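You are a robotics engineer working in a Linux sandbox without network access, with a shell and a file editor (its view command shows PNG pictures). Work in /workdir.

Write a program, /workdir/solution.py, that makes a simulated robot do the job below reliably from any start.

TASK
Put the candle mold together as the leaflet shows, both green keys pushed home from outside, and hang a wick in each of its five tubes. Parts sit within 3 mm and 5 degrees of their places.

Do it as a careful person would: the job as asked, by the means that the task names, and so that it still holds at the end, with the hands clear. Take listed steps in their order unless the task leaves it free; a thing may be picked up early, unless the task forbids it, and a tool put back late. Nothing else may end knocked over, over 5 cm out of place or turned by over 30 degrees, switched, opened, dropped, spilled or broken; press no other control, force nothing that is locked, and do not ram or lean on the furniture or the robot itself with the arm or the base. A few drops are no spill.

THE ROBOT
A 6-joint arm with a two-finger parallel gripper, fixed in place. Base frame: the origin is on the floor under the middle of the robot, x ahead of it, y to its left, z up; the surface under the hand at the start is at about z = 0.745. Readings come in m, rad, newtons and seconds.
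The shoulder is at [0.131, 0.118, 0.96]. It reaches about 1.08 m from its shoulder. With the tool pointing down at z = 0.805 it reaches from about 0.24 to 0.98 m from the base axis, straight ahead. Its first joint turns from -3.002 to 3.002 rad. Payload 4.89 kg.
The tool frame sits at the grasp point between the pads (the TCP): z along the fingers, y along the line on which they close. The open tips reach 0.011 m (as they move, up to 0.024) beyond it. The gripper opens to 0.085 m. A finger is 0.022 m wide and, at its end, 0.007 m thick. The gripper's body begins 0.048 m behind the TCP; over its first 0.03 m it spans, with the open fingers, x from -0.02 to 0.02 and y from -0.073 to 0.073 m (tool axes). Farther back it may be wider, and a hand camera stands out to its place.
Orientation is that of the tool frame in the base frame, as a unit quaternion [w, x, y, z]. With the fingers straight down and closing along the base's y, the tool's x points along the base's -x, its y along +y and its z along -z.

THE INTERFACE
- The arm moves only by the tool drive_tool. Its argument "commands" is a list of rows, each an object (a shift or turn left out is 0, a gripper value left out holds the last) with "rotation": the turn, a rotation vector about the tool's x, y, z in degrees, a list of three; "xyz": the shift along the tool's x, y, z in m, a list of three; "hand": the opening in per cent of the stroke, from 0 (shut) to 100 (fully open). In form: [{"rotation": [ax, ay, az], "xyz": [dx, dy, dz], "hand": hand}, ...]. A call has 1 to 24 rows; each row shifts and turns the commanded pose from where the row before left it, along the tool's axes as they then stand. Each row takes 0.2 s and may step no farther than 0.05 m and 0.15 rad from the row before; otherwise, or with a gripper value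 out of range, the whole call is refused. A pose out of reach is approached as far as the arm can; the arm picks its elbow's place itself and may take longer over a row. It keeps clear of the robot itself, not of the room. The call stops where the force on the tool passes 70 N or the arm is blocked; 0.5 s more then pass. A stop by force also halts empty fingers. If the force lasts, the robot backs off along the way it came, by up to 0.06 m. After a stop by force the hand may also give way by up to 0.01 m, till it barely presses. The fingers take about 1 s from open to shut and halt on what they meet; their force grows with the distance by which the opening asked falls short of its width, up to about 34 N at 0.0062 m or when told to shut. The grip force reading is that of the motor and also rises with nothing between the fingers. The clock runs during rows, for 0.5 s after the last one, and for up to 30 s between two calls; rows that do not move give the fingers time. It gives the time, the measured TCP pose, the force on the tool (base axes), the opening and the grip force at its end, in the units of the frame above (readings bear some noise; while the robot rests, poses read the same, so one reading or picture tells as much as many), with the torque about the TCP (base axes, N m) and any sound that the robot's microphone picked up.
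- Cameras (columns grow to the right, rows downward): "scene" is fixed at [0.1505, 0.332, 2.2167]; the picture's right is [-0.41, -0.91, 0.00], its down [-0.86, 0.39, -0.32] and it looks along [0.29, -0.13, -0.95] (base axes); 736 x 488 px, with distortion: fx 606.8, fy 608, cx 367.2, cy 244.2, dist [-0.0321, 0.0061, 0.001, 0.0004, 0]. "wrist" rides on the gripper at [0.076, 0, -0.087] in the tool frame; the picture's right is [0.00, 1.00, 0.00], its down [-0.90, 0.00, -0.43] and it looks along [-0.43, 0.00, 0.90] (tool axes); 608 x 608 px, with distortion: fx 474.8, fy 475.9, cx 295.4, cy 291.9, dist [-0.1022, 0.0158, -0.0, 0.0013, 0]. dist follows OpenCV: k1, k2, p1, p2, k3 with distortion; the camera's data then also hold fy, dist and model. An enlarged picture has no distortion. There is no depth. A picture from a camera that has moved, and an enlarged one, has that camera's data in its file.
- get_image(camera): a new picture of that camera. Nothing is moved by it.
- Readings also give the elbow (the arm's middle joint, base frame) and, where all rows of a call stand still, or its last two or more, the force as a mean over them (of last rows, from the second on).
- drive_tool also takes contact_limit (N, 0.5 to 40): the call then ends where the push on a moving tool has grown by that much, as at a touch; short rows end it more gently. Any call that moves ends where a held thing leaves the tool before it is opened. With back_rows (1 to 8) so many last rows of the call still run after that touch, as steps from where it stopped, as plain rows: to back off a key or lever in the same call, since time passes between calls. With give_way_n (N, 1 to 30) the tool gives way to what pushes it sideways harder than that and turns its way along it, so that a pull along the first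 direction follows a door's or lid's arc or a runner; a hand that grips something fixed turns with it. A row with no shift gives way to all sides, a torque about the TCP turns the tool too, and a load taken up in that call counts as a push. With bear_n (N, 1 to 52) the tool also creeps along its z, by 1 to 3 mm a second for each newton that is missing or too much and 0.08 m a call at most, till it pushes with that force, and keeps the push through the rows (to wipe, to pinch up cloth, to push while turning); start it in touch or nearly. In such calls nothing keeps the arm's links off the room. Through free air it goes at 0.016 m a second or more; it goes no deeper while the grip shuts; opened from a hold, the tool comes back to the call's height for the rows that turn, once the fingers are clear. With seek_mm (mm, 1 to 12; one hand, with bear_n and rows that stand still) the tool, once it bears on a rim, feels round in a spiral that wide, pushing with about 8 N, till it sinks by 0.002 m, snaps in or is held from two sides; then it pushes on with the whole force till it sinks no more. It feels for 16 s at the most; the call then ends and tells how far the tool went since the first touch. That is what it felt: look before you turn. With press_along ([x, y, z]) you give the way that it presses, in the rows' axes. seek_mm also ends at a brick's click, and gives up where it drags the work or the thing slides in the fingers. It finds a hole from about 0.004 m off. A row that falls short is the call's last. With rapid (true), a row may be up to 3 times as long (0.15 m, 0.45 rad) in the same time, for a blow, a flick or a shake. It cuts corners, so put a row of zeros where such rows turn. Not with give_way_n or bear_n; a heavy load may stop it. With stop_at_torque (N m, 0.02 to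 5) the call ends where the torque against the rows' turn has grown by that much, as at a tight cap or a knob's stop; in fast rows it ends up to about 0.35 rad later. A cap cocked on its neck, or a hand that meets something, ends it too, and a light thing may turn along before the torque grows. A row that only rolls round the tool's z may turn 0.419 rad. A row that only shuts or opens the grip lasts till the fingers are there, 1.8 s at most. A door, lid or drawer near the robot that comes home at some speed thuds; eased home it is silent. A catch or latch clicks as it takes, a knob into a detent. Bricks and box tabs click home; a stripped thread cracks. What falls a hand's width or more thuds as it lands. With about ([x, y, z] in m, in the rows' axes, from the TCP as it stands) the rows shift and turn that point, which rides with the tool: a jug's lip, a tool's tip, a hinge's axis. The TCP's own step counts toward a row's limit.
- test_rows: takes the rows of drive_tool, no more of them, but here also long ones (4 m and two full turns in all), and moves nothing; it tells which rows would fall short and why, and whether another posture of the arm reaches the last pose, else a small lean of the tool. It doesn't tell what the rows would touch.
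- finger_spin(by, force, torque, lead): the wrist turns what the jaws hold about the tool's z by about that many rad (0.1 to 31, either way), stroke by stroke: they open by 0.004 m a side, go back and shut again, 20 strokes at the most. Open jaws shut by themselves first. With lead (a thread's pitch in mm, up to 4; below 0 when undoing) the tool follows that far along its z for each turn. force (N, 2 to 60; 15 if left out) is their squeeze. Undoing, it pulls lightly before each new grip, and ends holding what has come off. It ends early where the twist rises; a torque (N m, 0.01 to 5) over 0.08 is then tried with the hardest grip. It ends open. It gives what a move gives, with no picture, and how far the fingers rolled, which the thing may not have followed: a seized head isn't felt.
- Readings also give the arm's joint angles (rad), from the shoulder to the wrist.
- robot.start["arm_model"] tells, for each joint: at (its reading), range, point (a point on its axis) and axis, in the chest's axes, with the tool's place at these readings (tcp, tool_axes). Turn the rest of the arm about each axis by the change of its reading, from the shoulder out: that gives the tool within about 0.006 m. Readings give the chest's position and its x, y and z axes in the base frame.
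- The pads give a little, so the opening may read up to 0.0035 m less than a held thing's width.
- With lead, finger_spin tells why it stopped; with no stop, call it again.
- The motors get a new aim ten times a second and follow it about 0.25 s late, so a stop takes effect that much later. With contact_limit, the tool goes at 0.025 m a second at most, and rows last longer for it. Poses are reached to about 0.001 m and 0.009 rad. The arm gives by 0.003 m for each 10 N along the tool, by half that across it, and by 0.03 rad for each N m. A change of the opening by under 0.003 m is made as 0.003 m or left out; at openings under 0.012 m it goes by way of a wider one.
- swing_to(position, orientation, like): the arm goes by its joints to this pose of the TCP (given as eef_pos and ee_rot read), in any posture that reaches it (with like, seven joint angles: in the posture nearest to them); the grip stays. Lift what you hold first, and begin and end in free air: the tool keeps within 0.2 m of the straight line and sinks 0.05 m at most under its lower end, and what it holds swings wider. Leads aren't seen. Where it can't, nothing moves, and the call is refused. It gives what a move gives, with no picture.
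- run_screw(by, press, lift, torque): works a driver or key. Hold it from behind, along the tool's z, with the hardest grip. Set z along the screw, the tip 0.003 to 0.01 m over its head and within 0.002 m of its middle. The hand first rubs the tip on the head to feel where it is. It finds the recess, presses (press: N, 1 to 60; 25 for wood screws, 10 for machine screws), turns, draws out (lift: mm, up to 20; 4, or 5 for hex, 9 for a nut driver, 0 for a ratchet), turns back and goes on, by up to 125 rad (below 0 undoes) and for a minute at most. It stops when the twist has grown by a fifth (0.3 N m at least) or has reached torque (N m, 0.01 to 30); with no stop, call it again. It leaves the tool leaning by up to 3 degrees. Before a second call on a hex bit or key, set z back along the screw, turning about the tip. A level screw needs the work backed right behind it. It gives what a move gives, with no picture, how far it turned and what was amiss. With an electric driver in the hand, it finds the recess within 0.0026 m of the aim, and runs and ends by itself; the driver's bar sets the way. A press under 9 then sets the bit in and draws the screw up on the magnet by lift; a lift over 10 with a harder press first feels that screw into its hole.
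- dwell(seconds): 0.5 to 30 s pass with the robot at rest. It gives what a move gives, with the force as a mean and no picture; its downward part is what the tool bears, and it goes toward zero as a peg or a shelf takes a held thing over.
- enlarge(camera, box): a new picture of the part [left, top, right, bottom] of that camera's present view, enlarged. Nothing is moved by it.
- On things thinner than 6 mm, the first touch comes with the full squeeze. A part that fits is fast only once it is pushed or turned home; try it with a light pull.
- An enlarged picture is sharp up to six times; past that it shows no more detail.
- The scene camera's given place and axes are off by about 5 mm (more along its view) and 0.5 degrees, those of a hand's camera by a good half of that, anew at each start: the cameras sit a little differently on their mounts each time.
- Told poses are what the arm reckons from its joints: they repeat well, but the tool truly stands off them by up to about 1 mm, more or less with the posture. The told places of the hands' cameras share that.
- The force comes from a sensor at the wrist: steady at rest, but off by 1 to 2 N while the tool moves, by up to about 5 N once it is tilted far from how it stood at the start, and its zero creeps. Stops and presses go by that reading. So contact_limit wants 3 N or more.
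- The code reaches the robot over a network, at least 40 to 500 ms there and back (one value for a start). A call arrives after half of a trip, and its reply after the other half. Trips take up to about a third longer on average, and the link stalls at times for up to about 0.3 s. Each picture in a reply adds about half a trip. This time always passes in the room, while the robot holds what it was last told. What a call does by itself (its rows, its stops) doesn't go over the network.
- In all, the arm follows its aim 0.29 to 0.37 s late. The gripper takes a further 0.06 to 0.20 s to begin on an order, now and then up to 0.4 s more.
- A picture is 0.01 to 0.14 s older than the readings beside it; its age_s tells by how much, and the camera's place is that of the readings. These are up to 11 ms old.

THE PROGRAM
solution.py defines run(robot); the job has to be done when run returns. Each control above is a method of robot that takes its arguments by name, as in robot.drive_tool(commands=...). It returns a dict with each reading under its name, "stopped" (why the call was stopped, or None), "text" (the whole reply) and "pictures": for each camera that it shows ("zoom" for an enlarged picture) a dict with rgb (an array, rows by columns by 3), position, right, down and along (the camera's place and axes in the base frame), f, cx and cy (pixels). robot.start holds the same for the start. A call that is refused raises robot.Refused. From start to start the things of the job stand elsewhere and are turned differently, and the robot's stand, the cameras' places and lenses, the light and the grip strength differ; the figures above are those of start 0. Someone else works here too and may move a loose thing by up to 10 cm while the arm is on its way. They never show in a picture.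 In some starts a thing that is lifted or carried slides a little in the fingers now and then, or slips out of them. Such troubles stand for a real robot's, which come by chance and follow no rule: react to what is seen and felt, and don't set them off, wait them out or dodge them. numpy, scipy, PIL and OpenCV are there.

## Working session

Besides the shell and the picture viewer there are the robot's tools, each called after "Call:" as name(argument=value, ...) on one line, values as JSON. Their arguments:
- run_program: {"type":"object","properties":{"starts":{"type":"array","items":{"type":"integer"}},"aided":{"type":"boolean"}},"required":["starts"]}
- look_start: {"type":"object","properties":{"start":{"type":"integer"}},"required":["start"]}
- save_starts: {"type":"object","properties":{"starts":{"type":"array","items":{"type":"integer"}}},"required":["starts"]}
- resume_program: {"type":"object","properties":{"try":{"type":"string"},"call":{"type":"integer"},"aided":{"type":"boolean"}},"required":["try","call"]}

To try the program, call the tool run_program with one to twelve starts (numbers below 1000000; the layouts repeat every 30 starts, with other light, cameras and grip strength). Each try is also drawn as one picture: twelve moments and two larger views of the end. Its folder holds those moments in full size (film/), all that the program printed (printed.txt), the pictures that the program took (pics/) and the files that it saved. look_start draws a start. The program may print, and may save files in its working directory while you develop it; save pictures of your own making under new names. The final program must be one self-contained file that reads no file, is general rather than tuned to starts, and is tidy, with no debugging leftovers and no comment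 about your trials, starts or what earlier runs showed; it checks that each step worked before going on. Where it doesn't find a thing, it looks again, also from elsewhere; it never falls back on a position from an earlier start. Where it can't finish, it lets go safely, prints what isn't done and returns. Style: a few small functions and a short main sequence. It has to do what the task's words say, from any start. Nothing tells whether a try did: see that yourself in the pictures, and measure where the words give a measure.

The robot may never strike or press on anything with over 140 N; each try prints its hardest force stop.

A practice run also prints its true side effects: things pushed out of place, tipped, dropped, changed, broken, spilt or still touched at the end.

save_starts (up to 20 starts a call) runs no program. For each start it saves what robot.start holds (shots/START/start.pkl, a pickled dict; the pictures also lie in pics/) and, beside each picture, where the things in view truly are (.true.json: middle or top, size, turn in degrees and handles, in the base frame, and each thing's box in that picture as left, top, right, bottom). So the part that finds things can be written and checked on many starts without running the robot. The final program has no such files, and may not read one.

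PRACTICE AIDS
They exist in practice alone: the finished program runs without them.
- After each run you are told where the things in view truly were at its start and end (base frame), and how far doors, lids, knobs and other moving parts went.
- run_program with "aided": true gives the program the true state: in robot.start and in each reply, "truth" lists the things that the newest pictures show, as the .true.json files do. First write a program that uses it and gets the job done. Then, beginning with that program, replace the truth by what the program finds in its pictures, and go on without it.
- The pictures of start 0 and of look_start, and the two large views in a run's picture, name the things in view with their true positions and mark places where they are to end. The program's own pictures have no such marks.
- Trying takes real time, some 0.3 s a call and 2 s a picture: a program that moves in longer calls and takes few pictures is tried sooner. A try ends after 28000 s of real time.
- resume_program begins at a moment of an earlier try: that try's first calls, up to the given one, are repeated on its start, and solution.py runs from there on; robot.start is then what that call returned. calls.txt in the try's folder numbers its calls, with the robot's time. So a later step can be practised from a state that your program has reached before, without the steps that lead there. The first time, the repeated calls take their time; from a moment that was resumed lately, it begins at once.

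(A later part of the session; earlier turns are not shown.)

```bash
cd /workdir; cat src/h_work.py src/y_main.py src/z_debug.py v/chaos.py
```

```text
# ---------------------------------------------------------------- picking and placing

def pick(cell, plan):
    """Takes the thing, lifts it over everything and checks that it is in the fingers."""
    arm, thing, (_, G, width, _) = cell.arm, plan.thing, plan.grasp
    *low, top = plan.way
    near = (low[-1] if low else 0) + 35 * MM * UP

    def at(offset):
        return pose(offset) @ thing.T @ plan.pinch

    def give_up(reason):
        cell.snags.append(at(np.zeros(3)))
        cell.forget(thing)
        arm.grip(plan.opening)
        raise Trouble(f"the fingers {reason} the {thing.kind}")

    arm.grip(plan.opening)
    cell.travel(at(top))
    cell.check(thing)
    arm.go(at(near), step=20 * MM)
    cell.check(thing)
    for offset, before in zip([*low[::-1], np.zeros(3)], [top, *low[::-1]]):
        cell.way_back.append(at(before))
        if not arm.follow([at(offset)], 5 * MM, contact_limit=6):
            give_up("met something on their way to")
    x, _, z = (inv(arm.hand) @ at(np.zeros(3)))[:3, 3]
    reading = arm.grip(width - SQUEEZE)
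    log("  gripped %.1f of %.1f, off %.1f %.1f" % (reading / MM, width / MM, x / MM, z / MM), level=1)  # DBG
    if not (MM - SQUEEZE if thing.kind == "cup" else -4.5 * MM) < reading - width < 2.5 * MM:
        give_up("did not close on")
    cell.things.remove(thing)
    thing.T = cell.taken = shift(x, 0, z) @ inv(G)
    cell.held, cell.width = thing, width
    cell.rise()
    cell.look()


def lower_in(cell, goal, seat):
    """Lets the held thing down till it touches; returns whether the hand got to the seat.
    A tenon that stops on its bevel needs a firmer push."""
    arm = cell.arm
    arm.go(shift(z=goal.depth + 5 * MM) @ seat, step=8 * MM)
    if goal.depth < 20 * MM or arm.follow([shift(z=8 * MM) @ seat], 4 * MM, contact_limit=6):
        arm.follow([shift(z=0 if goal.drop else -5 * MM) @ seat], 1.5 * MM, contact_limit=6)
    if goal.kind in ("post", "plate") and 4 * MM < arm.hand[2, 3] - seat[2, 3] < goal.depth - 0.7 * MM:
        log("  firm push from %.1f" % ((arm.hand[2, 3] - seat[2, 3]) / MM), level=1)  # DBG
        arm.follow([shift(z=-1 * MM) @ seat], 1.5 * MM, contact_limit=16)
    log("  home: short by %.1f" % ((arm.hand[2, 3] - seat[2, 3]) / MM), "F", arm.force, "stopped" if arm.stopped else "", level=1)  # DBG
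    return abs(arm.hand[2, 3] - seat[2, 3]) < 4.3 * MM


def slide_in(cell, goal, seat):
    """Feels for the plate with the key, then pushes the key along it; returns whether the hand got to the seat."""
    arm, inward = cell.arm, goal.T[:3, 0]
    arm.go(pose(goal.entry + 6 * MM * UP) @ seat, step=8 * MM)
    arm.follow([pose(goal.entry - 5 * MM * UP) @ seat], 0.7 * MM, contact_limit=3)
    seat = shift(z=arm.hand[2, 3] + 0.8 * MM - seat[2, 3]) @ seat
    log("  touch %.1f" % ((seat[2, 3] - (goal.T @ inv(cell.held.T))[2, 3]) / MM - 0.8), level=1)  # DBG
    cell.way_back = [pose(goal.entry + MM * UP) @ seat]
    arm.follow([*cell.way_back, pose(0.85 * goal.entry) @ seat, pose(2 * MM * inward) @ seat], 1.5 * MM, contact_limit=7)
    log("  home: short by %.1f" % ((seat[:3, 3] - arm.hand[:3, 3]) @ inward / MM), "F", arm.force, "stopped" if arm.stopped else "", level=1)  # DBG
    return (seat[:3, 3] - arm.hand[:3, 3]) @ inward < 2 * MM


def sight(cell, goal):
    """Measures the held thing and the goal's anchor afresh; returns False if that had to be searched for."""
    view = cell.look()
    if goal.anchor is None or cell.track_anchor(goal.anchor, view):
        return True
    cell.find_again(goal.anchor)
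    return False


def approach(cell, goal, from_afar):
    """Brings the held thing just over the goal, with looks on the way; returns whether all is ready there."""
    def over(offset):
        return pose(goal.entry + offset) @ goal.T @ inv(cell.held.T)

    if from_afar:
        lift, aside = headroom(cell.held.shape, goal.T), -0.15 * goal.T[:3, 1] * np.sign(goal.T[:3, 1] @ goal.T[:3, 3])
        for offset in [lift + aside + 0.06 * UP, lift] if goal.kind == "plate" else [lift]:
            cell.travel(over(offset))
            if not sight(cell, goal):
                return False
    cell.arm.go(*cell.way_back, over((goal.depth + (28 if goal.slides else 18) * MM) * UP), step=20 * MM)
    cell.way_back = []
    return sight(cell, goal) and place_cost(cell.room(caution=False), goal, goal.T @ inv(cell.held.T), cell.width, 6) < 6


def place(cell, goals):
    """Sets the held thing down at the best of the goals and checks that it stays there."""
    thing, tried = cell.held, None
    for nudge in np.array([(0, 0, 0), (0, 0, 0), (0, 1.5, 0), (0, -1.5, 0), (1.5, 0, 0), (-1.5, 0, 0)]) * MM:
        choices = (best_goal(cell.room(caution=caution), goals, inv(thing.T), cell.width, 6)[1] for caution in (True, False))
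        goal = next(filter(None, choices), None)
        if goal is None:
            raise Trouble(f"the {thing.kind} cannot be set down as it sits in the fingers")
        tried = goal if approach(cell, goal, goal is not tried) else None
        if tried and (slide_in if goal.slides else lower_in)(cell, goal, goal.T @ pose(nudge) @ inv(thing.T)):
            return release(cell, goal)
    raise Trouble(f"the {thing.kind} does not go in")


def release(cell, goal):
    arm, thing = cell.arm, cell.held
    cell.feel()
    cell.held, cell.way_back, thing.T = None, [], shift(z=-goal.drop) @ goal.T
    cell.things.append(thing)
    arm.grip(cell.width + RELEASE)
    arm.go(shift(z=45 * MM) @ arm.aim, step=10 * MM)
    cell.confirm(thing)
    log("  set down", describe(thing), (inv(cell.base.T) @ thing.T)[:3, 3] / MM, "%.1f deg" % gap(thing.T, goal.T)[1])  # DBG
    cell.claim(thing)
    cell.rise()


def push_home(cell, key):
    """Pushes a key that sits in its post up to the tenon, from outside, with the side of the shut fingers."""
    arm, room, out = cell.arm, cell.room(key), -key.proud - 6 * MM

    def at(x, z, bearing):
        return key.T @ shift(x - 23.4 * MM, 0, z + 4 * MM + fingertip(0)) @ tool_down(bearing)

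    lift = CEILING + 6 * MM - key.T[2, 3]
    bearings = [bearing for bearing in (180, 0) if room.reaches(at(out, 0, bearing), at(out, lift, bearing))]
    if not bearings:
        raise Trouble("the key is out of reach")
    bearing = min(bearings, key=lambda bearing: round(min(room.crowding([at(out, 0, bearing)], 0), 9), 1))
    arm.grip(0)
    cell.travel(at(out, lift, bearing))
    if not cell.track_anchor(cell.base, cell.look()):
        return cell.find_again(cell.base)
    cell.way_back = [at(out, lift, bearing)]
    arm.go(at(out, 25 * MM, bearing), step=20 * MM)
    arm.go(at(out, 0, bearing), step=5 * MM, contact_limit=6)
    arm.follow([at(2.5 * MM, 0, bearing)], 1.5 * MM, contact_limit=5)
    log("  pushed to %.1f" % ((inv(key.T) @ arm.hand)[0, 3] / MM + 23.4), "F", arm.force, arm.stopped or "")  # DBG
    arm.go(at(-4 * MM, 0, bearing), step=1.5 * MM)
    key.proud, key.pushes = None, key.pushes + 1
    cell.rise()


def push(cell, thing, hand, way, move):
    """Lowers the shut fingertips behind the thing and pushes it along."""
    arm = cell.arm
    *low, top = way
    arm.grip(0)
    cell.travel(pose(top) @ hand)
    cell.check(thing)
    cell.forget(thing)
    cell.way_back = [pose(offset) @ hand for offset in way[::-1]]
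    arm.go(pose(low[-1] if low else 35 * MM * UP) @ hand, step=20 * MM)
    arm.go(hand, step=5 * MM, contact_limit=6)
    arm.follow([pose(move) @ hand], 4 * MM, contact_limit=6)
    end = pose(-4 * MM * unit(move)) @ arm.aim
    cell.way_back = [*(pose(offset) @ end for offset in way[::-1]), end]
    cell.rise()


def put_down(cell):
    """Lowers whatever is in the fingers onto the barest part of the table, and lets go."""
    arm, spot = cell.arm, bare_spot(cell)
    cell.rise()
    hand = turn("z", heading(spot) - heading(arm.aim[:3, 3])) @ arm.aim
    cell.travel(pose(spot * (1, 1, 0) - (hand @ cell.held.T)[:3, 3] * (1, 1, 0)) @ hand)
    height = cell.headway(arm.aim) + CEILING - cell.floor
    if arm.follow([shift(z=25 * MM - height) @ arm.aim], 5 * MM, contact_limit=6):
        arm.follow([shift(z=-40 * MM) @ arm.aim], 1.5 * MM, contact_limit=4)
    cell.held = None
    cell.clues.insert(0, spot)
    arm.grip(cell.width + SLACK)
    cell.rise()


# ---------------------------------------------------------------- choosing what to do next

def mold_goals(cell, kind):
    slots = cell.open_slots(kind)
    return [goal for slot in (slots if kind in ("post", "key") else slots[:1])
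            for goal in slot_goals(kind, cell.base, slot)]


def rack_goals(cell, kind):
    """The empty holes of the rack for tubes or for wicks."""
    tray = cell.every(f"{kind} tray")[0]
    seats = [shift(0, y * MM, (4 if kind == "tube" else 98) * MM) for y in RACK]
    empty = [seat for seat in seats
             if all(np.linalg.norm((thing.middle - (tray.T @ seat)[:3, 3])[:2]) > 30 * MM for thing in cell.things if thing.loose)]
    return [Goal(kind, tray, seat @ spin, 0, DEPTH[kind], drop)
            for seat in empty for spin in spins(kind)[::2] for drop in DROPS.get(kind, (0,))]


def bare_spot(cell):
    """The barest part of the table between the trays' fronts."""
    left, right = (cell.every(tray)[0].T for tray in SUPPLIES)
    spots = np.vstack([np.linspace(apply(left, (x, 0.1, 0)), apply(right, (x, -0.1, 0)), 25)
                       for x in np.arange(-0.32, -0.1, 0.03)])
    room = np.min([thing.shape.distance(apply(inv(thing.T), spots)) for thing in cell.things], axis=0)
    merit = room.clip(None, 0.12) + np.linalg.norm(spots[:, :2], axis=1).clip(None, 0.48) * 0.3
    return spots[(merit - 0.02 * np.linalg.norm(spots - cell.base.middle, axis=1)).argmax()]


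def table_goals(cell, kind, rests, cost=0.0):
    """Places on the barest part of the table, for each of the rests (turns of the upright thing)."""
    spot, goals = bare_spot(cell), []
    for rest in rests:
        corners = apply(rest, SHAPES[kind].corners)
        seat = pose(-corners.mean(0) * (1, 1, 0) + (cell.floor - corners[:, 2].min()) * UP) @ rest
        goals += [Goal(kind, None, shift(*spot[:2]) @ turn("z", yaw) @ seat, cost) for yaw in range(0, 360, 30)]
    return goals


def lying(cell, kind):
    return table_goals(cell, kind, [turn(*turned) for turned in LYING[kind]])


def toppling(cell, thing):
    """Places where the thing is let go tipped over, best by far, so that it falls onto another side."""
    now = pose(rot=thing.T[:3, :3])
    bearings = heading(now[:3, np.argmin(np.abs(now[2, :3]))]) + np.arange(0, 360, 90)
    return [goal for tip, cost in ((90, 0), (60, 1), (30, 2), (0, 2.5)) for bearing in bearings for goal
            in table_goals(cell, thing.kind, [turn("x", tip) @ turn("z", -bearing) @ now], cost + RANDOM.uniform(0, 0.5))]


def parking(cell, kind):
    """Places where a thing of this kind is out of the way and easy to take again."""
    return rack_goals(cell, kind) if kind in ("tube", "wick") else table_goals(cell, kind, [np.eye(4)])


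def hindrance(cell, plan, other):
    """How much another thing is in the way of the plan's pick."""
    room, thing = Room([other], -1, cell.arm.joints, [], True), plan.thing
    hands = [thing.T @ plan.pinch, *along_way(thing.T @ plan.pinch, plan.way)]
    free = room.reaches(hands[0], hands[-1]) and room.lets_out(thing.shape, thing.T, plan.way)
    return room.crowding(hands, plan.opening) if free else np.inf


def clearings(cell, thing, goals):
    """Tries for a move that takes away a part which keeps the thing from being brought to the goals."""
    for radius in (0.1, 0.4):
        others = [other for other in cell.things if other.loose and other is not thing and other.kind not in ("plate", "wick")
                  and np.linalg.norm((other.middle - thing.middle)[:2]) < radius]
        wish = others and plan_move(cell.room(thing, *others), thing, goals, 1.8)
        for other in sorted(others, key=lambda other: -hindrance(cell, wish, other)) if wish else ():
            for spots in (parking(cell, other.kind), lying(cell, other.kind)):
                if hindrance(cell, wish, other) > 0.2:
                    spots = [goal for goal in spots if hindrance(cell, wish, Thing(other.kind, goal.T)) < 0.05]
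                    yield spots and plan_move(cell.room(other), other, spots, 1.8)


def stopovers(cell, goals, onward):
    """Those of the goals from which a thing can go on to one of the onward goals, made dearer the harder that is."""
    room, costs = cell.room(), []
    for goal in goals:
        budget = 2.4 if goal.kind == "wick" else 1.6
        twins = [cost for other, cost in zip(goals, costs) if alike(goal.kind, other.T, goal.T)]
        plan = None if twins else plan_move(room, Thing(goal.kind, goal.T), onward, budget, gain=budget)
        costs.append(twins[0] if twins else plan.cost if plan else np.inf)
    for goal, cost in zip(goals, costs):
        goal.cost += 0.7 * (cost - min(costs)) if cost < np.inf else cost
    return [goal for goal in goals if goal.cost < np.inf]


def plans(cell, kind):
    """Tries for the next move that brings a thing of this kind nearer to the mold, the simplest and safest first."""
    loose = sorted((thing for thing in cell.every(kind) if thing.loose), key=lambda thing: not thing.upright)
    loose = [thing for thing in loose if (np.abs(apply(inv(cell.base.T), thing.middle)) < (0.135, 0.045, 1)).all()] or loose
    unsettled = [thing for thing in loose if not (thing.parked and thing.upright)]
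    fallen = [thing for thing in loose if not thing.upright]

    def moves(things, goals, budget, tight=False):
        log("  tactic", len(things), len(goals), budget, tight)  # DBG
        return (plan_move(cell.room(thing), thing, goals, budget, tight) for thing in things if goals)

    home = mold_goals(cell, kind)
    yield from moves(loose, home, 0.5)
    yield from moves(loose, home, 1.6 if kind in ("tube", "post", "plate") else 0.9)
    stand = stopovers(cell, parking(cell, kind), home)
    yield from moves(unsettled, stand, 1.2)
    yield from (plan for thing in unsettled for plan in clearings(cell, thing, home + stand))
    yield from moves(loose, home, 3)
    yield from moves(unsettled, stand, 3)
    lie = stopovers(cell, lying(cell, kind), home + stand) if fallen else []
    yield from moves(fallen, lie, 1.6)
    yield from (plan for thing in fallen if lie for plan in clearings(cell, thing, lie))
    yield from moves(fallen, lie, 3)
    yield from moves(unsettled, stand + lie if kind != "plate" else home, 5, tight=True)
    yield from (plan for thing in fallen for plan in moves([thing], toppling(cell, thing), 5))


def advance(cell, kind):
    """Brings a thing of this kind a step nearer to the mold."""
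    for plan in filter(None, plans(cell, kind)):
        log("plan", describe(plan.thing), "cost %.2f" % plan.cost, "tip", apply(plan.grasp.G, (0, 0, fingertip(plan.grasp.width))) / MM, "slant %.0f" % angle(plan.grasp.G[:3, 2], -UP), "way", len(plan.way))  # DBG
        pick(cell, plan)
        place(cell, plan.goals)
        plan.thing.parked = True
        return
    loose = [thing for thing in cell.every(kind) if thing.loose]
    for thing in loose:
        choice = (kind in ("cup", "key", "plate") or not thing.upright) and plan_push(cell.room(thing), thing)
        if choice:
            log("push", describe(thing), choice[2] / MM, "slant %.0f" % angle(choice[0][:3, 2], -UP))  # DBG
            return push(cell, thing, *choice)
    for thing in loose:
        cell.forget(thing)
    raise Trouble(f"no {kind} can be taken")


def free_hand(cell):
    """Ends with an empty hand over the table."""
    with contextlib.suppress(Trouble):
        if cell.held:
            cell.rise()
            cell.look()
            place(cell, parking(cell, cell.held.kind) + lying(cell, cell.held.kind))
    with contextlib.suppress(Trouble):
        cell.feel()
    if cell.held:
        put_down(cell)
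    cell.rise()


# ---------------------------------------------------------------- the job

PATIENCE = 15


def assemble(cell):
    """Builds the mold step by step, and goes back to a step whose parts are not in their places."""
    checked, troubles, shaken = "cup", 0, False
    for _ in range(90):
        kind = next((kind for kind in SLOTS if cell.open_slots(kind)), None)
        proud = [key for key in cell.every("key") if key.proud is not None and not cell.open_slots("key")]
        dump(cell)  # DBG
        try:
            if shaken:
                free_hand(cell)
                cell.search(SLOTS)
                shaken = False
            elif proud:
                push_home(cell, proud[0])
                checked = "key"
            elif kind != checked:
                cell.inspect()
                checked = kind
            elif kind is None:
                return
            else:
                cell.search([kind])
                advance(cell, kind)
        except Trouble as trouble:
            print(f"Setback: {trouble}.")
            log("TROUBLE", trouble)  # DBG
            dump(cell, "trouble%d" % troubles)  # DBG
            troubles, shaken = troubles + 1, True
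            if troubles > PATIENCE:
                raise


def report(cell):
    undone = [f"{len(cell.open_slots(kind))} x {kind}" for kind in SLOTS if cell.open_slots(kind)]
    undone += ["a key is not pushed home" for key in cell.every("key") if key.proud is not None]
    print("Not done: " + ", ".join(undone) if undone else "The mold is together and all five wicks hang in it.")


def run(robot):
    cell = Cell(robot)
    try:
        cell.survey()
        assemble(cell)
    except (Trouble, robot.Refused) as trouble:
        print(f"Giving up: {trouble}.")
        with contextlib.suppress(Trouble, robot.Refused):
            free_hand(cell)
    dump(cell, "end")  # DBG
    report(cell)


import os, base64, pickle, time, zlib
LOGF = open("log.txt", "a")
CALLS = [-1]
T0 = time.time()
np.set_printoptions(precision=1, suppress=True, linewidth=200)
def log(*a, level=0):
    print(*a, *(["[%.0fs #%d]" % (time.time() - T0, CALLS[0])] if level == 0 else []), flush=True, file=LOGF)
def describe(t):
    return "%s %s tilt %.0f slot %s" % (t.kind, np.round(t.middle / MM).astype(int).tolist(), angle(t.T[:3, 2], UP), t.slot)
def dump(cell, name=None):
    pickle.dump(dict(things=[(t.kind, t.T, t.shape.solids[0] if t.kind == "cloth" else None, t.slot) for t in cell.things],
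                     parked=[t.parked for t in cell.things], proud=[t.proud for t in cell.things], joints=vars(cell.arm.joints), offsets=cell.arm.offsets[-12:], aim=cell.arm.aim,
                     held=cell.held and (cell.held.kind, cell.held.T), mount=cell.arm.mount, wood=cell.arm.wood, floor=cell.floor,
                     hand=cell.arm.hand, width=cell.arm.width, grip=cell.width, way_back=cell.way_back, clues=cell.clues, call=CALLS[0]),
                open((name or "s%03d%s" % (CALLS[0], "b" if os.path.exists("s%03d.pkl" % CALLS[0]) else "")) + ".pkl", "wb"))
def restore(robot, text):
    D = pickle.loads(zlib.decompress(base64.b64decode(text)))
    Kinematics.__init__ = lambda self, start: vars(self).update(D["joints"])
    cell = Cell(robot)
    arm = cell.arm
    arm.mount, arm.wood, arm.offsets = D["mount"], D["wood"], D["offsets"]
    arm.note(robot.start)
    arm.aim = D["aim"] if D["aim"] is not None else arm.hand
    CALLS[0] = D["call"]
    for (k, T, c, slot), parked in zip(D["things"], D["parked"]):
        t = Thing(k, frame(T[:3, 3], T[:3, 2], T[:3, 0]), Shape([c * 1000], spacing=8) if c is not None else None)
        t.slot, t.parked = slot, parked
        t.proud = D["proud"][len(cell.things)] if "proud" in D else 0.002 if k == "key" and slot is not None else None
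        cell.things.append(t)
    cell.base, cell.floor, cell.width, cell.way_back, cell.clues = cell.every("base")[0], D["floor"], D["grip"], D["way_back"], D["clues"]
    cell.held = D["held"] and Thing(*D["held"])
    cell.taken = D["held"] and D["held"][1]
    return cell

# practice only: lets carried parts fall on purpose, to exercise the recovery
CHAOS = {"wick": .4, "tube": .22, "key": .35, "cup": .1, "post": .18, "plate": .15}
DICE = np.random.default_rng(int(time.time()))
SEEN, COUNT, DROPPED = [], collections.Counter(), [0]
_travel, _advance, _scan, _note = Cell.travel, advance, Cell.scan, Arm.look
def travel(self, goal):
    arm = self.arm
    if self.held and not DROPPED[0] and gap(arm.aim, goal)[0] > 0.05 and DICE.random() < CHAOS[self.held.kind]:
        self.rise()
        path = self.route(goal)
        if path:
            poses = [arm.aim] + [T for A, B in zip([arm.aim, *path], path) for T in between(A, B, 45 * MM)]
            poses = poses[:21]
            j = int(DICE.integers(0, max(1, len(poses) - 2)))
            poses = poses[:j + 5]
            rows = [{"xyz": M[:3, 3].tolist(), "rotation": Rotation.from_matrix(M[:3, :3]).as_rotvec(True).tolist()} for M in [inv(A) @ B for A, B in zip(poses, poses[1:])]]
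            rows[j]["hand"] = float(min(100, 100 * (self.width + 6 * MM) / STROKE))
            arm.note(arm.robot.drive_tool(commands=rows + [{}, {}]))
            arm.aim = poses[-1]
            arm.grip(self.width + 10 * MM)
            arm.grip(max(0, self.width - SQUEEZE))
            DROPPED[0] = 1
            log("DROP", self.held.kind, poses[j][:3, 3] / MM)
            raise Trouble("dropped on purpose")
    _travel(self, goal)
Cell.travel = travel
class Abandon(Exception):
    pass
def advance(cell, kind):
    key = kind, len(cell.open_slots(kind))
    COUNT[key] += 1
    if COUNT[key] == 1:
        DROPPED[0] = 0
    if COUNT[key] > 8:
        log("ABANDON", key)
        dump(cell, "abandon")
        raise Abandon
    _advance(cell, kind)
class Spy:
    def __init__(self, robot):
        self.robot, self.start, self.Refused, self.drive_tool = robot, robot.start, robot.Refused, robot.drive_tool
    def get_image(self, **k):
        reply = self.robot.get_image(**k)
        SEEN.append(reply.get("truth") or [])
        pickle.dump(SEEN[-1], open("truth%d.pkl" % (CALLS[0] + 1), "wb"))
        return reply
run1 = run
def run(robot):
    with contextlib.suppress(Abandon):
        run1(Spy(robot))
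PATIENCE = 40
```

```bash
cd /workdir; cat src/d_parts.py src/b_models.py; cat pv.py mkres.py | head -80
```

```text
# What each kind of thing looks like, by its redness, yellowness and lightness relative to the wood.
COLOURS = {
    "cup": lambda red, yellow, light: red > 0.7,
    "key": lambda red, yellow, light: red < -0.65,
    "cloth": lambda red, yellow, light: red < -0.55,
    "post": lambda red, yellow, light: (red > 0.15) & (red < 0.7) & (light < -0.55),
    "plate": lambda red, yellow, light: (red > 0.14) & (red < 0.6) & (yellow > 0.25) & (light > -0.95),
    "wick": lambda red, yellow, light: (abs(red) < 0.15) & (yellow + 0.4 * light > 0.25) & (yellow > 0.08),
    "mouth": lambda red, yellow, light: (red < 0.18) & (light + 0.6 * np.minimum(yellow, 0) < -0.5),
    "tube": lambda red, yellow, light: (red < 0) & (yellow < -0.12) & (light > -0.5),
    "base": lambda red, yellow, light: (red < -0.22) & (red > -0.7) & (yellow < -0.2),
    "leaflet": lambda red, yellow, light: (red < -0.1) & (yellow < -0.22) & (light > -0.1),
}
LOOKALIKES = {"key": ("cloth", "leaflet"), "wick": ("cloth",), "tube": ("base", "leaflet", "tube"), "post": ("plate",),
              "leaflet": ("base",)}
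LOG = []  # DBG
# The ways in which each kind may rest: turns about its x axis, and about its y axis.
RESTS = {"cup": ((0, 40, 90, 180), ()), "key": ((0, 45, 90, 180, 270, 315), (25, -25, -90)), "post": ((0, 90, 180), (90,)),
         "wick": ((0, 95), (100,)), "tube": ((88.5,), ())}
RANDOM = np.random.default_rng(0)


@functools.lru_cache(maxsize=None)
def coloured_points(kind, count=70):
    """Points of the shape that show the kind's colour from any side."""
    shape = SHAPES[kind]
    if kind == "mouth":
        return np.vstack([ring(4, 106, n=6), ring(9.5, 106, n=12)]) * MM
    if kind == "leaflet":
        sheet = itertools.product([0], np.linspace(-200, 200, 11), np.linspace(0, 290, 7))
        return apply(turn("y", 30), list(sheet)) * MM
    if kind == "tube":
        return np.vstack([ring(3, z, n=3) for z in range(6, 106, 5)]) * MM
    solids = {"wick": shape.solids[:1], "post": shape.solids[::2]}.get(kind, shape.solids)
    corners = np.vstack(solids)
    points = RANDOM.uniform(corners.min(0), corners.max(0), (4000, 3))
    depth = -shape.distance(points)
    if kind == "plate":
        depth[np.abs(points[:, 1]) < 15 * MM] = 0
    return points[depth > 0.5 * MM][:count]


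def evidence(view, kind, known=()):
    """An image: 1 where the kind's colour shows, -1 where it does not, 0 where known things may interfere."""
    explained, tall = list(view.blinds), []
    for thing in known:
        if thing.looks == kind or thing.kind in LOOKALIKES.get(kind, ()):
            explained.append((SHAPES.get(thing.looks, thing.shape), thing.T))
        elif thing.kind in ("post", "tube", "tube tray", "wick tray") and kind not in ("mouth", "wick"):
            tall.append((SHAPES["rack"] if thing.kind.endswith("tray") else thing.shape, thing.T))
    image = np.where(COLOURS[kind](*view.hue), 1, np.where(view.silhouette(tall), -0.2, -1)).astype(np.float32)
    image[cv2.dilate(view.silhouette(explained).astype(np.uint8), np.ones((3, 3))) > 0] = 0
    if kind == "mouth":
        racks = view.silhouette((SHAPES["rack"], thing.T @ shift(z=z)) for thing in known
                                for z in (0, 12 * MM) if thing.kind == "tube tray")
        image[view.silhouette(bodies(thing for thing in known if thing.kind == "leaflet")) & ~racks] = 0
    if kind == "key":
        _, labels, stats, middles = cv2.connectedComponentsWithStats((COLOURS[kind](*view.hue)).astype(np.uint8))
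        widths = np.sqrt(stats[:, cv2.CC_STAT_AREA]) * view.pixel_size(view.on_level(middles, TABLE))
        image[(widths > 45 * MM)[labels] & (labels > 0)] = 0
    if kind in ("cloth", "leaflet"):
        image = cv2.morphologyEx(image, cv2.MORPH_CLOSE, np.ones((41, 41)))
    image[[0, -1]] = image[:, [0, -1]] = 0
    return image


def vote(views, images, points):
    """The sum of all views' evidence at the points (any array of at least two points in rows)."""
    flat = points.reshape(-1, points.shape[-2], 3).astype(np.float32)
    return sum(sample(image, view.project(flat)) for view, image in zip(views, images)).reshape(points.shape[:-1])


def climb(views, images, kind, seed, rest=np.eye(4), tumble=0.0):
    """Poses near the seed, each improved by trial till its points lie on the colour; the best first."""
    points = coloured_points(kind)
    middle, size = points.mean(0), np.linalg.norm(points - points.mean(0), axis=1).max()
    rot = np.array([turn("z", yaw) @ rest for yaw in RANDOM.uniform(0, 30) + np.arange(0, 360, 30)])[:, :3, :3]
    place = np.tile(seed, (len(rot), 1))
    for spread in (0.4, 0.3, 0.2, 0.15, 0.1, 0.1, 0.07, 0.05, 0.03, 0.03):
        noise = RANDOM.normal(0, spread, (len(rot), 16, 6)) * (size, size, size, tumble, tumble, 0.7)
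        noise[:, 0] = 0
        rots = Rotation.from_rotvec(noise[..., 3:].reshape(-1, 3)).as_matrix().reshape(-1, 16, 3, 3) @ rot[:, None]
        places = place[:, None] + noise[..., :3]
        clouds = (points - middle) @ rots.swapaxes(-1, -2) + places[:, :, None]
        sunk = (TABLE - clouds[..., 2].min(-1)).clip(0)
        places[..., 2] += sunk
        clouds[..., 2] += sunk[..., None]
        leaning = np.linalg.norm(rots[..., 2, :] - rest[2, :3], axis=-1)
        scores = vote(views, images, clouds).mean(-1) / len(views) - 0.3 * leaning
        order = np.argsort(-scores.max(1))
        pick = order, scores.argmax(1)[order]
        rot, place = rots[pick], places[pick]
    return [(score, pose(p - r @ middle, r)) for score, p, r in zip(scores[pick], place, rot)]


class Thing:
    """Something on the table. A part of the mold that is in its place has that slot's number;
    a key that sits in its post may still stand proud of it."""

    def __init__(self, kind, T, shape=None):
        self.kind, self.T = kind, T
        self.shape = shape or SHAPES[kind]
        self.slot, self.parked = None, False
        self.proud, self.pushes = None, 0

    @property
    def loose(self):
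        return self.kind in HOLDS and self.slot is None

    @property
    def middle(self):
        return apply(self.T, self.shape.middle)

    @property
    def upright(self):
        return angle(self.T[:3, 2], UP) < 8

    @property
    def looks(self):
        """The colour and shape to know it by: a standing tube mirrors the wood and shows only its mouth."""
        return "mouth" if self.kind == "tube" and self.upright else self.kind

    @property
    def comfort(self):
        """The gap that the hand likes to keep: wide for what tips over or is known only roughly."""
        tippy = self.kind in ("tube", "post") and self.upright and self.slot is None
        steady = self.kind in ("base", "plate") or self.slot is not None
        return (25 if self.kind == "leaflet" else 16 if tippy else 3 if steady else 6) * MM

    def overlaps(self, other):
        points = apply(inv(other.T) @ self.T, coloured_points(self.looks))
        return other.kind not in ("base", "plate", "cloth") and (other.shape.distance(points) < 0.5 * MM).mean() > 0.3


def bodies(things):
    return [(thing.shape, thing.T) for thing in things]


def alike(kind, A, B):
    """Whether two poses of this kind of thing are nearly the same, symmetry aside."""
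    axes = {"key": (0, 2), "post": (0, 2), "wick": (0, 2), "plate": (0, 2)}.get(kind, (2,))
    cosines = [A[:3, i] @ B[:3, i] if i == 2 or kind == "key" else abs(A[:3, i] @ B[:3, i]) for i in axes]
    middle = SHAPES[kind].middle
    return min(cosines) > 0.92 and np.linalg.norm(apply(A, middle) - apply(B, middle)) < 6 * MM


def colour_share(views, kind, T, others=()):
    """The share of the thing's visible points that show its colour."""
    points = apply(T, coloured_points(kind))
    shown = [COLOURS[kind](*view.hue[:, *view.project(points[view.sees(points, others)]).round().astype(int).T[::-1]])
             for view in views]
    return np.concatenate(shown).sum() / (sum(map(len, shown)) + 2)


def flipped(kind, T):
    """The pose with the ends swapped; a post keeps its body in place."""
    middle = shift(z=40 * MM) if kind == "post" else pose(SHAPES[kind].middle)
    return T @ middle @ turn("x", 180) @ inv(middle)


def cup_end_fits(view, T, others):
    """1 if the end that a cup turns to the camera looks as it should (hollow or flat), -1 if not, 0 if none shows."""
    facing = unit(view.eye - apply(T, SHAPES["cup"].middle)) @ T[:3, 2]
    points = apply(T, np.vstack([ring(r, 16 * (facing > 0), n=12) for r in (3, 5.5, 8, 9)]) * MM)
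    if abs(facing) < 0.5 or not view.sees(points, others).all():
        return 0
    light = np.log(sample(view.rgb[..., 0].astype(np.float32), view.project(points)[None]) + 6)
    return np.sign(facing * (np.ptp(np.percentile(light, (12, 88))) - 0.15))


def along_streaks(views, images, T):
    """Poses of a wick that keep its toggle's place and lay its rod along thin pale streaks in the pictures."""
    toggle = coloured_points("wick")
    centre, ways = apply(T, toggle.mean(0)), unit(RANDOM.normal(size=(12000, 3)))
    pale = [COLOURS["tube"](*view.hue).astype(np.float32) for view in views]
    streaks = [cv2.GaussianBlur(image, (0, 0), 2) - cv2.GaussianBlur(image, (0, 0), 7) for image in pale]
    rods = centre + ways[:, None] * np.linspace(0.02, 0.09, 10)[:, None]
    scores = vote(views, streaks, rods).mean(1) - (rods[:, -1, 2] < TABLE - 3 * MM)
    for _ in range(3):
        way = ways[scores.argmax()]
        scores[ways @ way > 0.95] = -np.inf
        spun = [frame(centre, -way, T[:3, 0]) @ turn("z", a) @ pose(-toggle.mean(0)) for a in range(0, 180, 15)]
        yield max(spun, key=lambda S: vote(views, images, apply(S, toggle)[None]).mean())


def rests(kind):
    return [turn(axis, a) for axis, angles in zip("xy", RESTS.get(kind, ((0,), ()))) for a in angles]


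def levelled(kind, T):
    """The nearest pose in which the thing rests flat on one of its faces, or None if it is far from all."""
    up = T[2, :3]
    faces = [sign * axis for axis in np.eye(3) for sign in (1, -1)]
    if kind in ("cup", "tube", "mouth"):
        faces = [UP, -UP, unit(unit(up * (1, 1, 0)) + (0.025 * UP if kind == "tube" else 0))]
    face = max(faces, key=lambda f: f @ up)
    if angle(face, up) > 16:
        return None
    spin = unit(np.cross(face, up)) * np.radians(angle(face, up))
    middle = pose(SHAPES[kind].middle)
    return T @ middle @ twist([0, 0, 0, *spin]) @ inv(middle)


Fit = collections.namedtuple("Fit", "merit score T level")


def polish(views, kind, T, reaches, others, level):
    """Refines a pose, held level or free, and rates it: merit ranks rival poses, a score over 1 is a sure find."""
    shape = SHAPES[kind]
    T = refine(views, shape, T, reaches, LEVEL if level else FREE, others)
    sunk = max(0.0, TABLE - 2 * MM - apply(T, shape.corners)[:, 2].min())
    colour = colour_share(views, kind, T, others) - 40 * sunk
    hits = edge_hits(views, shape, T, others=others)
    merit = (hits - 0.3).sum().clip(0) * colour * (1 if not level else 1.35 if kind == "cup" else 1.12)
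    return Fit(merit, hits.sum() / (len(hits) + 8) + 0.5 * colour, T, level)


def settle(views, kind, T, others, reaches=(4, 3, 2, 1.5, 1)):
    """The better of the free and the level fit that start from this pose."""
    fits = [] if kind == "mouth" else [polish(views, kind, T, reaches, others, False)]
    flat = levelled(kind, fits[0].T if fits else T)
    if flat is not None:
        fits.append(polish(views, kind, flat, reaches, others, True))
    return max(fits, key=lambda f: f.merit)


def fit(views, images, kind, seed, others):
    """The pose of a thing of this kind at the seed that suits the pictures best."""
    shape, fits = SHAPES[kind], []
    reach = np.array([1, 0.7, 0.5]) * (8 if kind in ("plate", "post", "tube") else 4)
    for tumble in (0, 0.6, 0.6):
        trials = [trial for rest in rests(kind) for trial in climb(views, images, kind, seed, rest, tumble)]
        top, starts = max(score for score, _ in trials), []
        for score, T in sorted(trials, key=lambda trial: -trial[0]):
            if score > top - 0.25 and len(starts) < 16 and not any(alike(kind, T, other) for other in starts):
                starts.append(T)
        rough = [polish(views, kind, T, reach, others, not tumble) for T in starts]
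        starts = [f.T for f in sorted(rough, key=lambda f: -f.merit)[:4]]
        if kind in ("plate", "post", "tube"):
            length = np.eye(3)[np.ptp(shape.corners, axis=0).argmax()]
            starts += [starts[0] @ pose(slide * MM * length) for slide in (-16, -8, 8, 16)]
        if kind in ("post", "tube", "cup"):
            starts.append(flipped(kind, starts[0]))
        if kind == "wick":
            starts += along_streaks(views, images, starts[0])
        fits += [settle(views, kind, T, others) for T in starts]
        best = max(fits, key=lambda f: f.merit)
        if best.score > 1.15 and best.level or best.score < 0.65 or kind == "mouth":
            break
        seed = apply(best.T, coloured_points(kind).mean(0))
    return best


def lattice(centre, radius, low, high, cell=6):
    """Points that fill the room round the centre, between two heights (mm) over the table."""
    ticks = np.arange(-radius, radius, cell * MM)
    heights = TABLE + np.arange(low, high, cell) * MM
    z, x, y = np.meshgrid(heights, centre[0] + ticks, centre[1] + ticks, indexing="ij")
    return np.stack([x, y, z], -1).astype(np.float32)


def find_cloth(views, centre, radius):
    """A green heap much larger than a key, as a convex thing, if there is one."""
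    grid = lattice(centre, radius, 3, 70)
    images = [evidence(view, "cloth") for view in views]
    green = sum(vote([view], [image], grid) > 0.5 for view, image in zip(views, images))
    labels, count = ndimage.label((green >= 2) & (vote(views, images, grid) > green - 0.5))
    sizes = np.bincount(labels.ravel(), minlength=2)[1:]
    if sizes.max() < 400:
        return []
    points = grid[labels == sizes.argmax() + 1]
    directions = np.vstack([ring(1, z, n=12) for z in (-2, 0, 0.7, 2.5)])
    corners = points[(points @ directions.T).argmax(0)]
    return [Thing("cloth", pose(points.mean(0)), shape=Shape([(corners - points.mean(0)) / MM], spacing=8))]


def find_leaflet(views, tray, known):
    """The leaflet on its stand behind the trays, near enough to keep the hand off it, if it is there."""
    images = [np.minimum(image, 3 * image) for image in (evidence(view, "leaflet", known) for view in views)]
    sheet, before = coloured_points("leaflet"), np.linspace((-0.02, -0.2, 0), (-0.02, 0.2, 0), 11)
    places = itertools.product(np.arange(0.03, 0.3, 0.015), np.arange(-0.6, 0.05, 0.02), range(-20, 21, 5))
    poses = np.array([tray @ shift(x, y, TABLE - BOARD) @ turn("z", yaw) for x, y, yaw in places])
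    votes = vote(views, images, np.vstack([sheet, before]) @ poses[:, :3, :3].swapaxes(1, 2) + poses[:, None, :3, 3])
    T = poses[(votes[:, :len(sheet)].sum(1) - 3 * votes[:, len(sheet):].sum(1)).argmax()]
    T = refine(views, SHAPES["leaflet"], T, (20, 12, 6, 3), FLAT)
    return [Thing("leaflet", T)] if colour_share(views, "leaflet", T) > 0.4 else []


def tally(views, images, grid, pixels, known):
    """The sum of the evidence at the grid's points; a view has no say on a likely point that is hidden from it."""
    votes = np.array([sample(image, place).ravel() for image, place in zip(images, pixels)])
    likely = np.flatnonzero((votes > 0.5).sum(0) > 1)
    for view, row in zip(views, votes):
        row[likely[~view.sees(grid.reshape(-1, 3)[likely].astype(float), bodies(known))]] = 0
    return votes.sum(0).reshape(grid.shape[:3])


def plausible(views, thing, known):
    """Whether a find shows its colour from two sides, rests on something and is not inside another thing."""
    gaps = [thing.shape.gap_to(other.shape, inv(thing.T) @ other.T) for other in known]
    return (sum(colour_share([view], thing.looks, thing.T, bodies(known)) > 0.25 for view in views) > 1
            and min(apply(thing.T, thing.shape.corners)[:, 2].min() - TABLE, *gaps) < 6 * MM
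            and not any(thing.overlaps(other) for other in known))


def detect(views, kind, centre, radius, known, count):
    """Up to `count` things of the kind round the centre that are not among the known things."""
    grid = lattice(centre, radius, *{"mouth": (102, 126, 4), "tube": (6, 42)}.get(kind, (6, 130)))
    pixels = [view.project(grid.reshape(-1, grid.shape[2], 3)) for view in views]
    found, tried = [], np.zeros(grid.shape[:3], bool)
    for thing in known:
        if thing.kind in ("leaflet", "cloth"):
            distance = thing.shape.distance(apply(inv(thing.T), grid.reshape(-1, 3))).reshape(tried.shape)
            tried |= distance < (50 if thing.kind == "leaflet" and kind == "mouth" else 4) * MM
    for _ in range(count + 6):
        things = known + found
        images = [evidence(view, kind, things) for view in views]
        votes = tally(views, images, grid, pixels, () if kind == "mouth" else things)
        if kind == "mouth":
            votes = ndimage.uniform_filter(votes, (1, 5, 5)) - ndimage.uniform_filter(votes, (1, 11, 11))
        elif kind in ("key", "wick"):
            votes = ndimage.uniform_filter(votes, 2) - (ndimage.uniform_filter(votes, 7) + 1.5).clip(0)
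        else:
            votes = ndimage.uniform_filter(votes, 4 if kind == "post" else 3)
        votes[tried] = 0
        if len(found) == count or votes.max() < {"wick": 0.6, "key": 0.8}.get(kind, 1.1):
            break
        seed = grid.reshape(-1, 3)[votes.argmax()].astype(float)
        near = np.argsort([view.pixel_size(seed) + (not view.sees(seed[None])[0]) for view in views])[:5]
        _, score, T, _ = fit([views[i] for i in near], [images[i] for i in near], kind, seed, bodies(things))
        tried |= np.linalg.norm(grid - seed, axis=-1) < 20 * MM
        LOG.append((kind, seed, votes.max(), score, T))  # DBG
        if kind == "cup" and sum(cup_end_fits(view, T, bodies(things)) for view in views) < 0:
            T = flipped(kind, T)
        thing = Thing("tube" if kind == "mouth" else kind, T)
        if kind in ("cup", "tube") and not thing.upright:
            thing.T = frame(T[:3, 3], T[:3, 2], UP + (1e-3, 0, 0))
        if score > (0.85 if kind == "mouth" else 1.0) and plausible(views, thing, things):
            found.append(thing)
    return found


# ---------------------------------------------------------------- the things of the job

TABLE = 0.745
BOARD = TABLE + 12 * MM
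PITCH = (-72, -36, 0, 36, 72)
ENDS = (-108, 108)
RACK = (-100, -50, 0, 50, 100)


def rack():
    return [box((-22, 22), (-135, 135), (90, 98)), box((-22, 22), (125, 135), (0, 90)),
            box((-22, 22), (-135, -125), (0, 90))]


def tray(hole, holder, rails=()):
    """A board with a five-hole rack along its back, a holder for a post and maybe rails for the plate;
    z = 0 is the board's top."""
    solids = [box((-200, 35), (-140, 140), (-12, 0)), box((-185, -135), (holder - 22, holder + 22), (0, 17)), *rack()]
    solids += [box((-110, -50), (y - 4, y + 4), (-1, 9.8)) for y in rails]
    return Shape(solids, [(ring(hole, 98, 0, y), UP) for y in RACK], 4)


def key_hole(side):
    loop = [(6 * side, y, z) for y, z in ((-4.5, 90), (4.5, 90), (4.5, 99.8), (-4.5, 99.8))]
    return np.array(loop, float), np.array([side, 0.0, 0.0])


def cup(squash=1.0):
    """A rubber cup; a grip narrows it along its y axis."""
    scale = (1, squash, 1)
    return Shape([lathe((11.5, 0), (12.5, 1), (12.5, 16)) * scale], [(ring(10.8, 16) * scale, UP)], 2)


SHAPES = {
    "base": Shape([box((-135, 135), (-50, 50), (-18, 0), 1.2)],
                  [(ring(13.2, -1.2, x), UP) for x in PITCH] + [(oblong(7.5, 13.5, 0, x), UP) for x in ENDS], 3),
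    "plate": Shape([box((-134, 134), (-28, 28), (-10, 0), 1)],
                   [(ring(12, -1, x), UP) for x in PITCH] + [(oblong(6.6, 13.55, 0, x), UP) for x in ENDS], 3),
    "cup": cup(),
    "post": Shape([box((-11, 11), (-18, 18), (0, 80), 0.8),
                   np.vstack([oblong(7, 13, 0), oblong(7, 13, -10), oblong(5, 11, -12)]),
                   np.vstack([oblong(6, 13, 80), oblong(6, 13, 110), oblong(3, 10, 113)])],
                  [key_hole(1), key_hole(-1)], 2),
    "key": Shape([box((-12.4, 0), (-7, 7), (0, 20), 1),
                  np.vstack([box((0, 20), (-4, 4), (0.2, 8.3)), box((20, 22), (-2, 2), (0.2, 6.3))])], spacing=1),
    "tube": Shape([lathe((4, 0), (11, 16), (11, 94)), lathe((13.5, 94), (13.5, 106))], [(ring(11.3, 106), UP)], 3),
    "mouth": Shape([lathe((13.5, 104), (13.5, 106))], [(ring(11.3, 106), UP)], 3),
    "wick": Shape([box((-15, 15), (-4.5, 4.5), (0, 14.3), 1.5), box((-7, 7), (-4, 4), (-7, 2), 1.5),
                   np.vstack([ring(1.3, 0, n=12), ring(1.3, -85, n=12)])], [(ring(2.3, 14.8, n=12), UP)], 1.5),
    "rack": Shape(rack(), spacing=8),
    "tube tray": tray(12, 80),
    "wick tray": tray(10, -80, (-54, 54)),
    "leaflet": Shape([apply(turn("y", 30), box((0, 3), (-210, 210), (0, 300)))], spacing=8),
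}


# ---------------------------------------------------------------- the hand

LENS = shift(76.3 * MM, 0, -86.6 * MM) @ turn("z", 90) @ turn("x", -25.49)
STROKE = 85 * MM


def fingertip(width):
    """How far the fingertips reach beyond the TCP at this opening."""
    return (np.sqrt(57.5 ** 2 - (width / MM / 2 - 5.7) ** 2) - 33) * MM


def prism(half_x, *corners):
    return np.array([(x, y, z) for x in (-half_x, half_x) for y, z in corners], float)


@functools.lru_cache(maxsize=None)
def hand_shape(width_mm, fingers_only=False):
    h, t = width_mm / 2, fingertip(width_mm * MM) / MM
    crank = 30.6 - 83.5j + 31.8 * np.exp(1j * (0.67 - 0.8 * width_mm / 85))
    y, z = crank.real, crank.imag
    finger = [box((-11, 11), (h, h + 7), (t - 38, t)),
              prism(8, (h + 7, t - 5), (h + 12.5, t - 9), (h + 12.5, t - 40), (h + 7, t - 40)),
              prism(20, (h + 1, t - 40), (h + 7, t - 35), (h + 14, t - 40), (20, -80), (7, -77)),
              prism(14, (h + 10, t - 30), (h + 28, t - 41), (h + 32, t - 48), (y + 7, z), (y + 3, z - 7), (30, -92))]
    solids = finger + [s * (1, -1, 1) for s in finger]
    solids.append(prism(21, (-22, -48), (22, -48), (44, -75), (44, -90), (-44, -90), (-44, -75)))
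    if not fingers_only:
        solids += [np.vstack([ring(41, z, n=12) for z in (-80, -200)]), box((-52, -20), (-19, 19), (-117, -76)),
                   box((60, 101), (-17, 17), (-124, -78)), box((35, 60), (-7, 7), (-125, -98))]
    return Shape(solids, spacing=5)


def hand_at(width, fingers_only=False):
    return hand_shape(int(round(width / MM)), fingers_only)
exec(open('/workdir/rd.py').read())
# pv.py run n1 n2 ... [crop=l,t,r,b] [k=scale] -> v/a.png   (n = call number of the get_image)
run=sys.argv[1]; a=dict(x.split('=') for x in sys.argv[2:] if '=' in x); ns=[int(x) for x in sys.argv[2:] if '=' not in x]; ims=[]
for n in ns:
    im=cv2.imread(picfile(run,n)); im=(255*(im/255.)**0.7).astype(np.uint8)
    if 'crop' in a: l,t,r,b=map(int,a['crop'].split(',')); im=im[t:b,l:r]
    k=float(a.get('k',1)); im=cv2.resize(im,None,fx=k,fy=k,interpolation=cv2.INTER_CUBIC if k>1 else cv2.INTER_AREA)
    cv2.putText(im,str(n),(3,14),0,0.5,(0,255,255),1); ims.append(im)
cv2.imwrite('/workdir/v/a.png',tile(ims,int(a.get('cols',3))))
# mkres.py RUN DUMP [script.py]: builds solution.py so that it goes on from that dump
import sys,glob,pickle,zlib,base64,subprocess,numpy as np
exec(open('/workdir/rd.py').read())
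d=rundir(sys.argv[1]); D=load(f'{d}/{sys.argv[2]}.pkl')
if 'joints' not in D:
    st=load('shots/%s/start.pkl'%d.split('start')[-1]); D.update(joints=vars(Kinematics(st)),parked=[False]*len(D['things']),offsets=[np.zeros(6)],aim=None,grip=D['width'],way_back=[],clues=[],call=0)
text=base64.b64encode(zlib.compress(pickle.dumps(D))).decode()
body=open(sys.argv[3]).read() if len(sys.argv)>3 else 'run0 = run\ndef go(cell):\n    global Cell\n    Cell.survey = lambda self: None\n    Cell = lambda robot: cell\n    run0(cell.arm.robot)\n'
open('v/resume.py','w').write('\n'+body+f'\ndef run(robot):\n    go(restore(robot, "{text}"))\n')
subprocess.run(['./build.sh','v/resume.py']); print(d.split('/')[-1],'call',D['call'])
```

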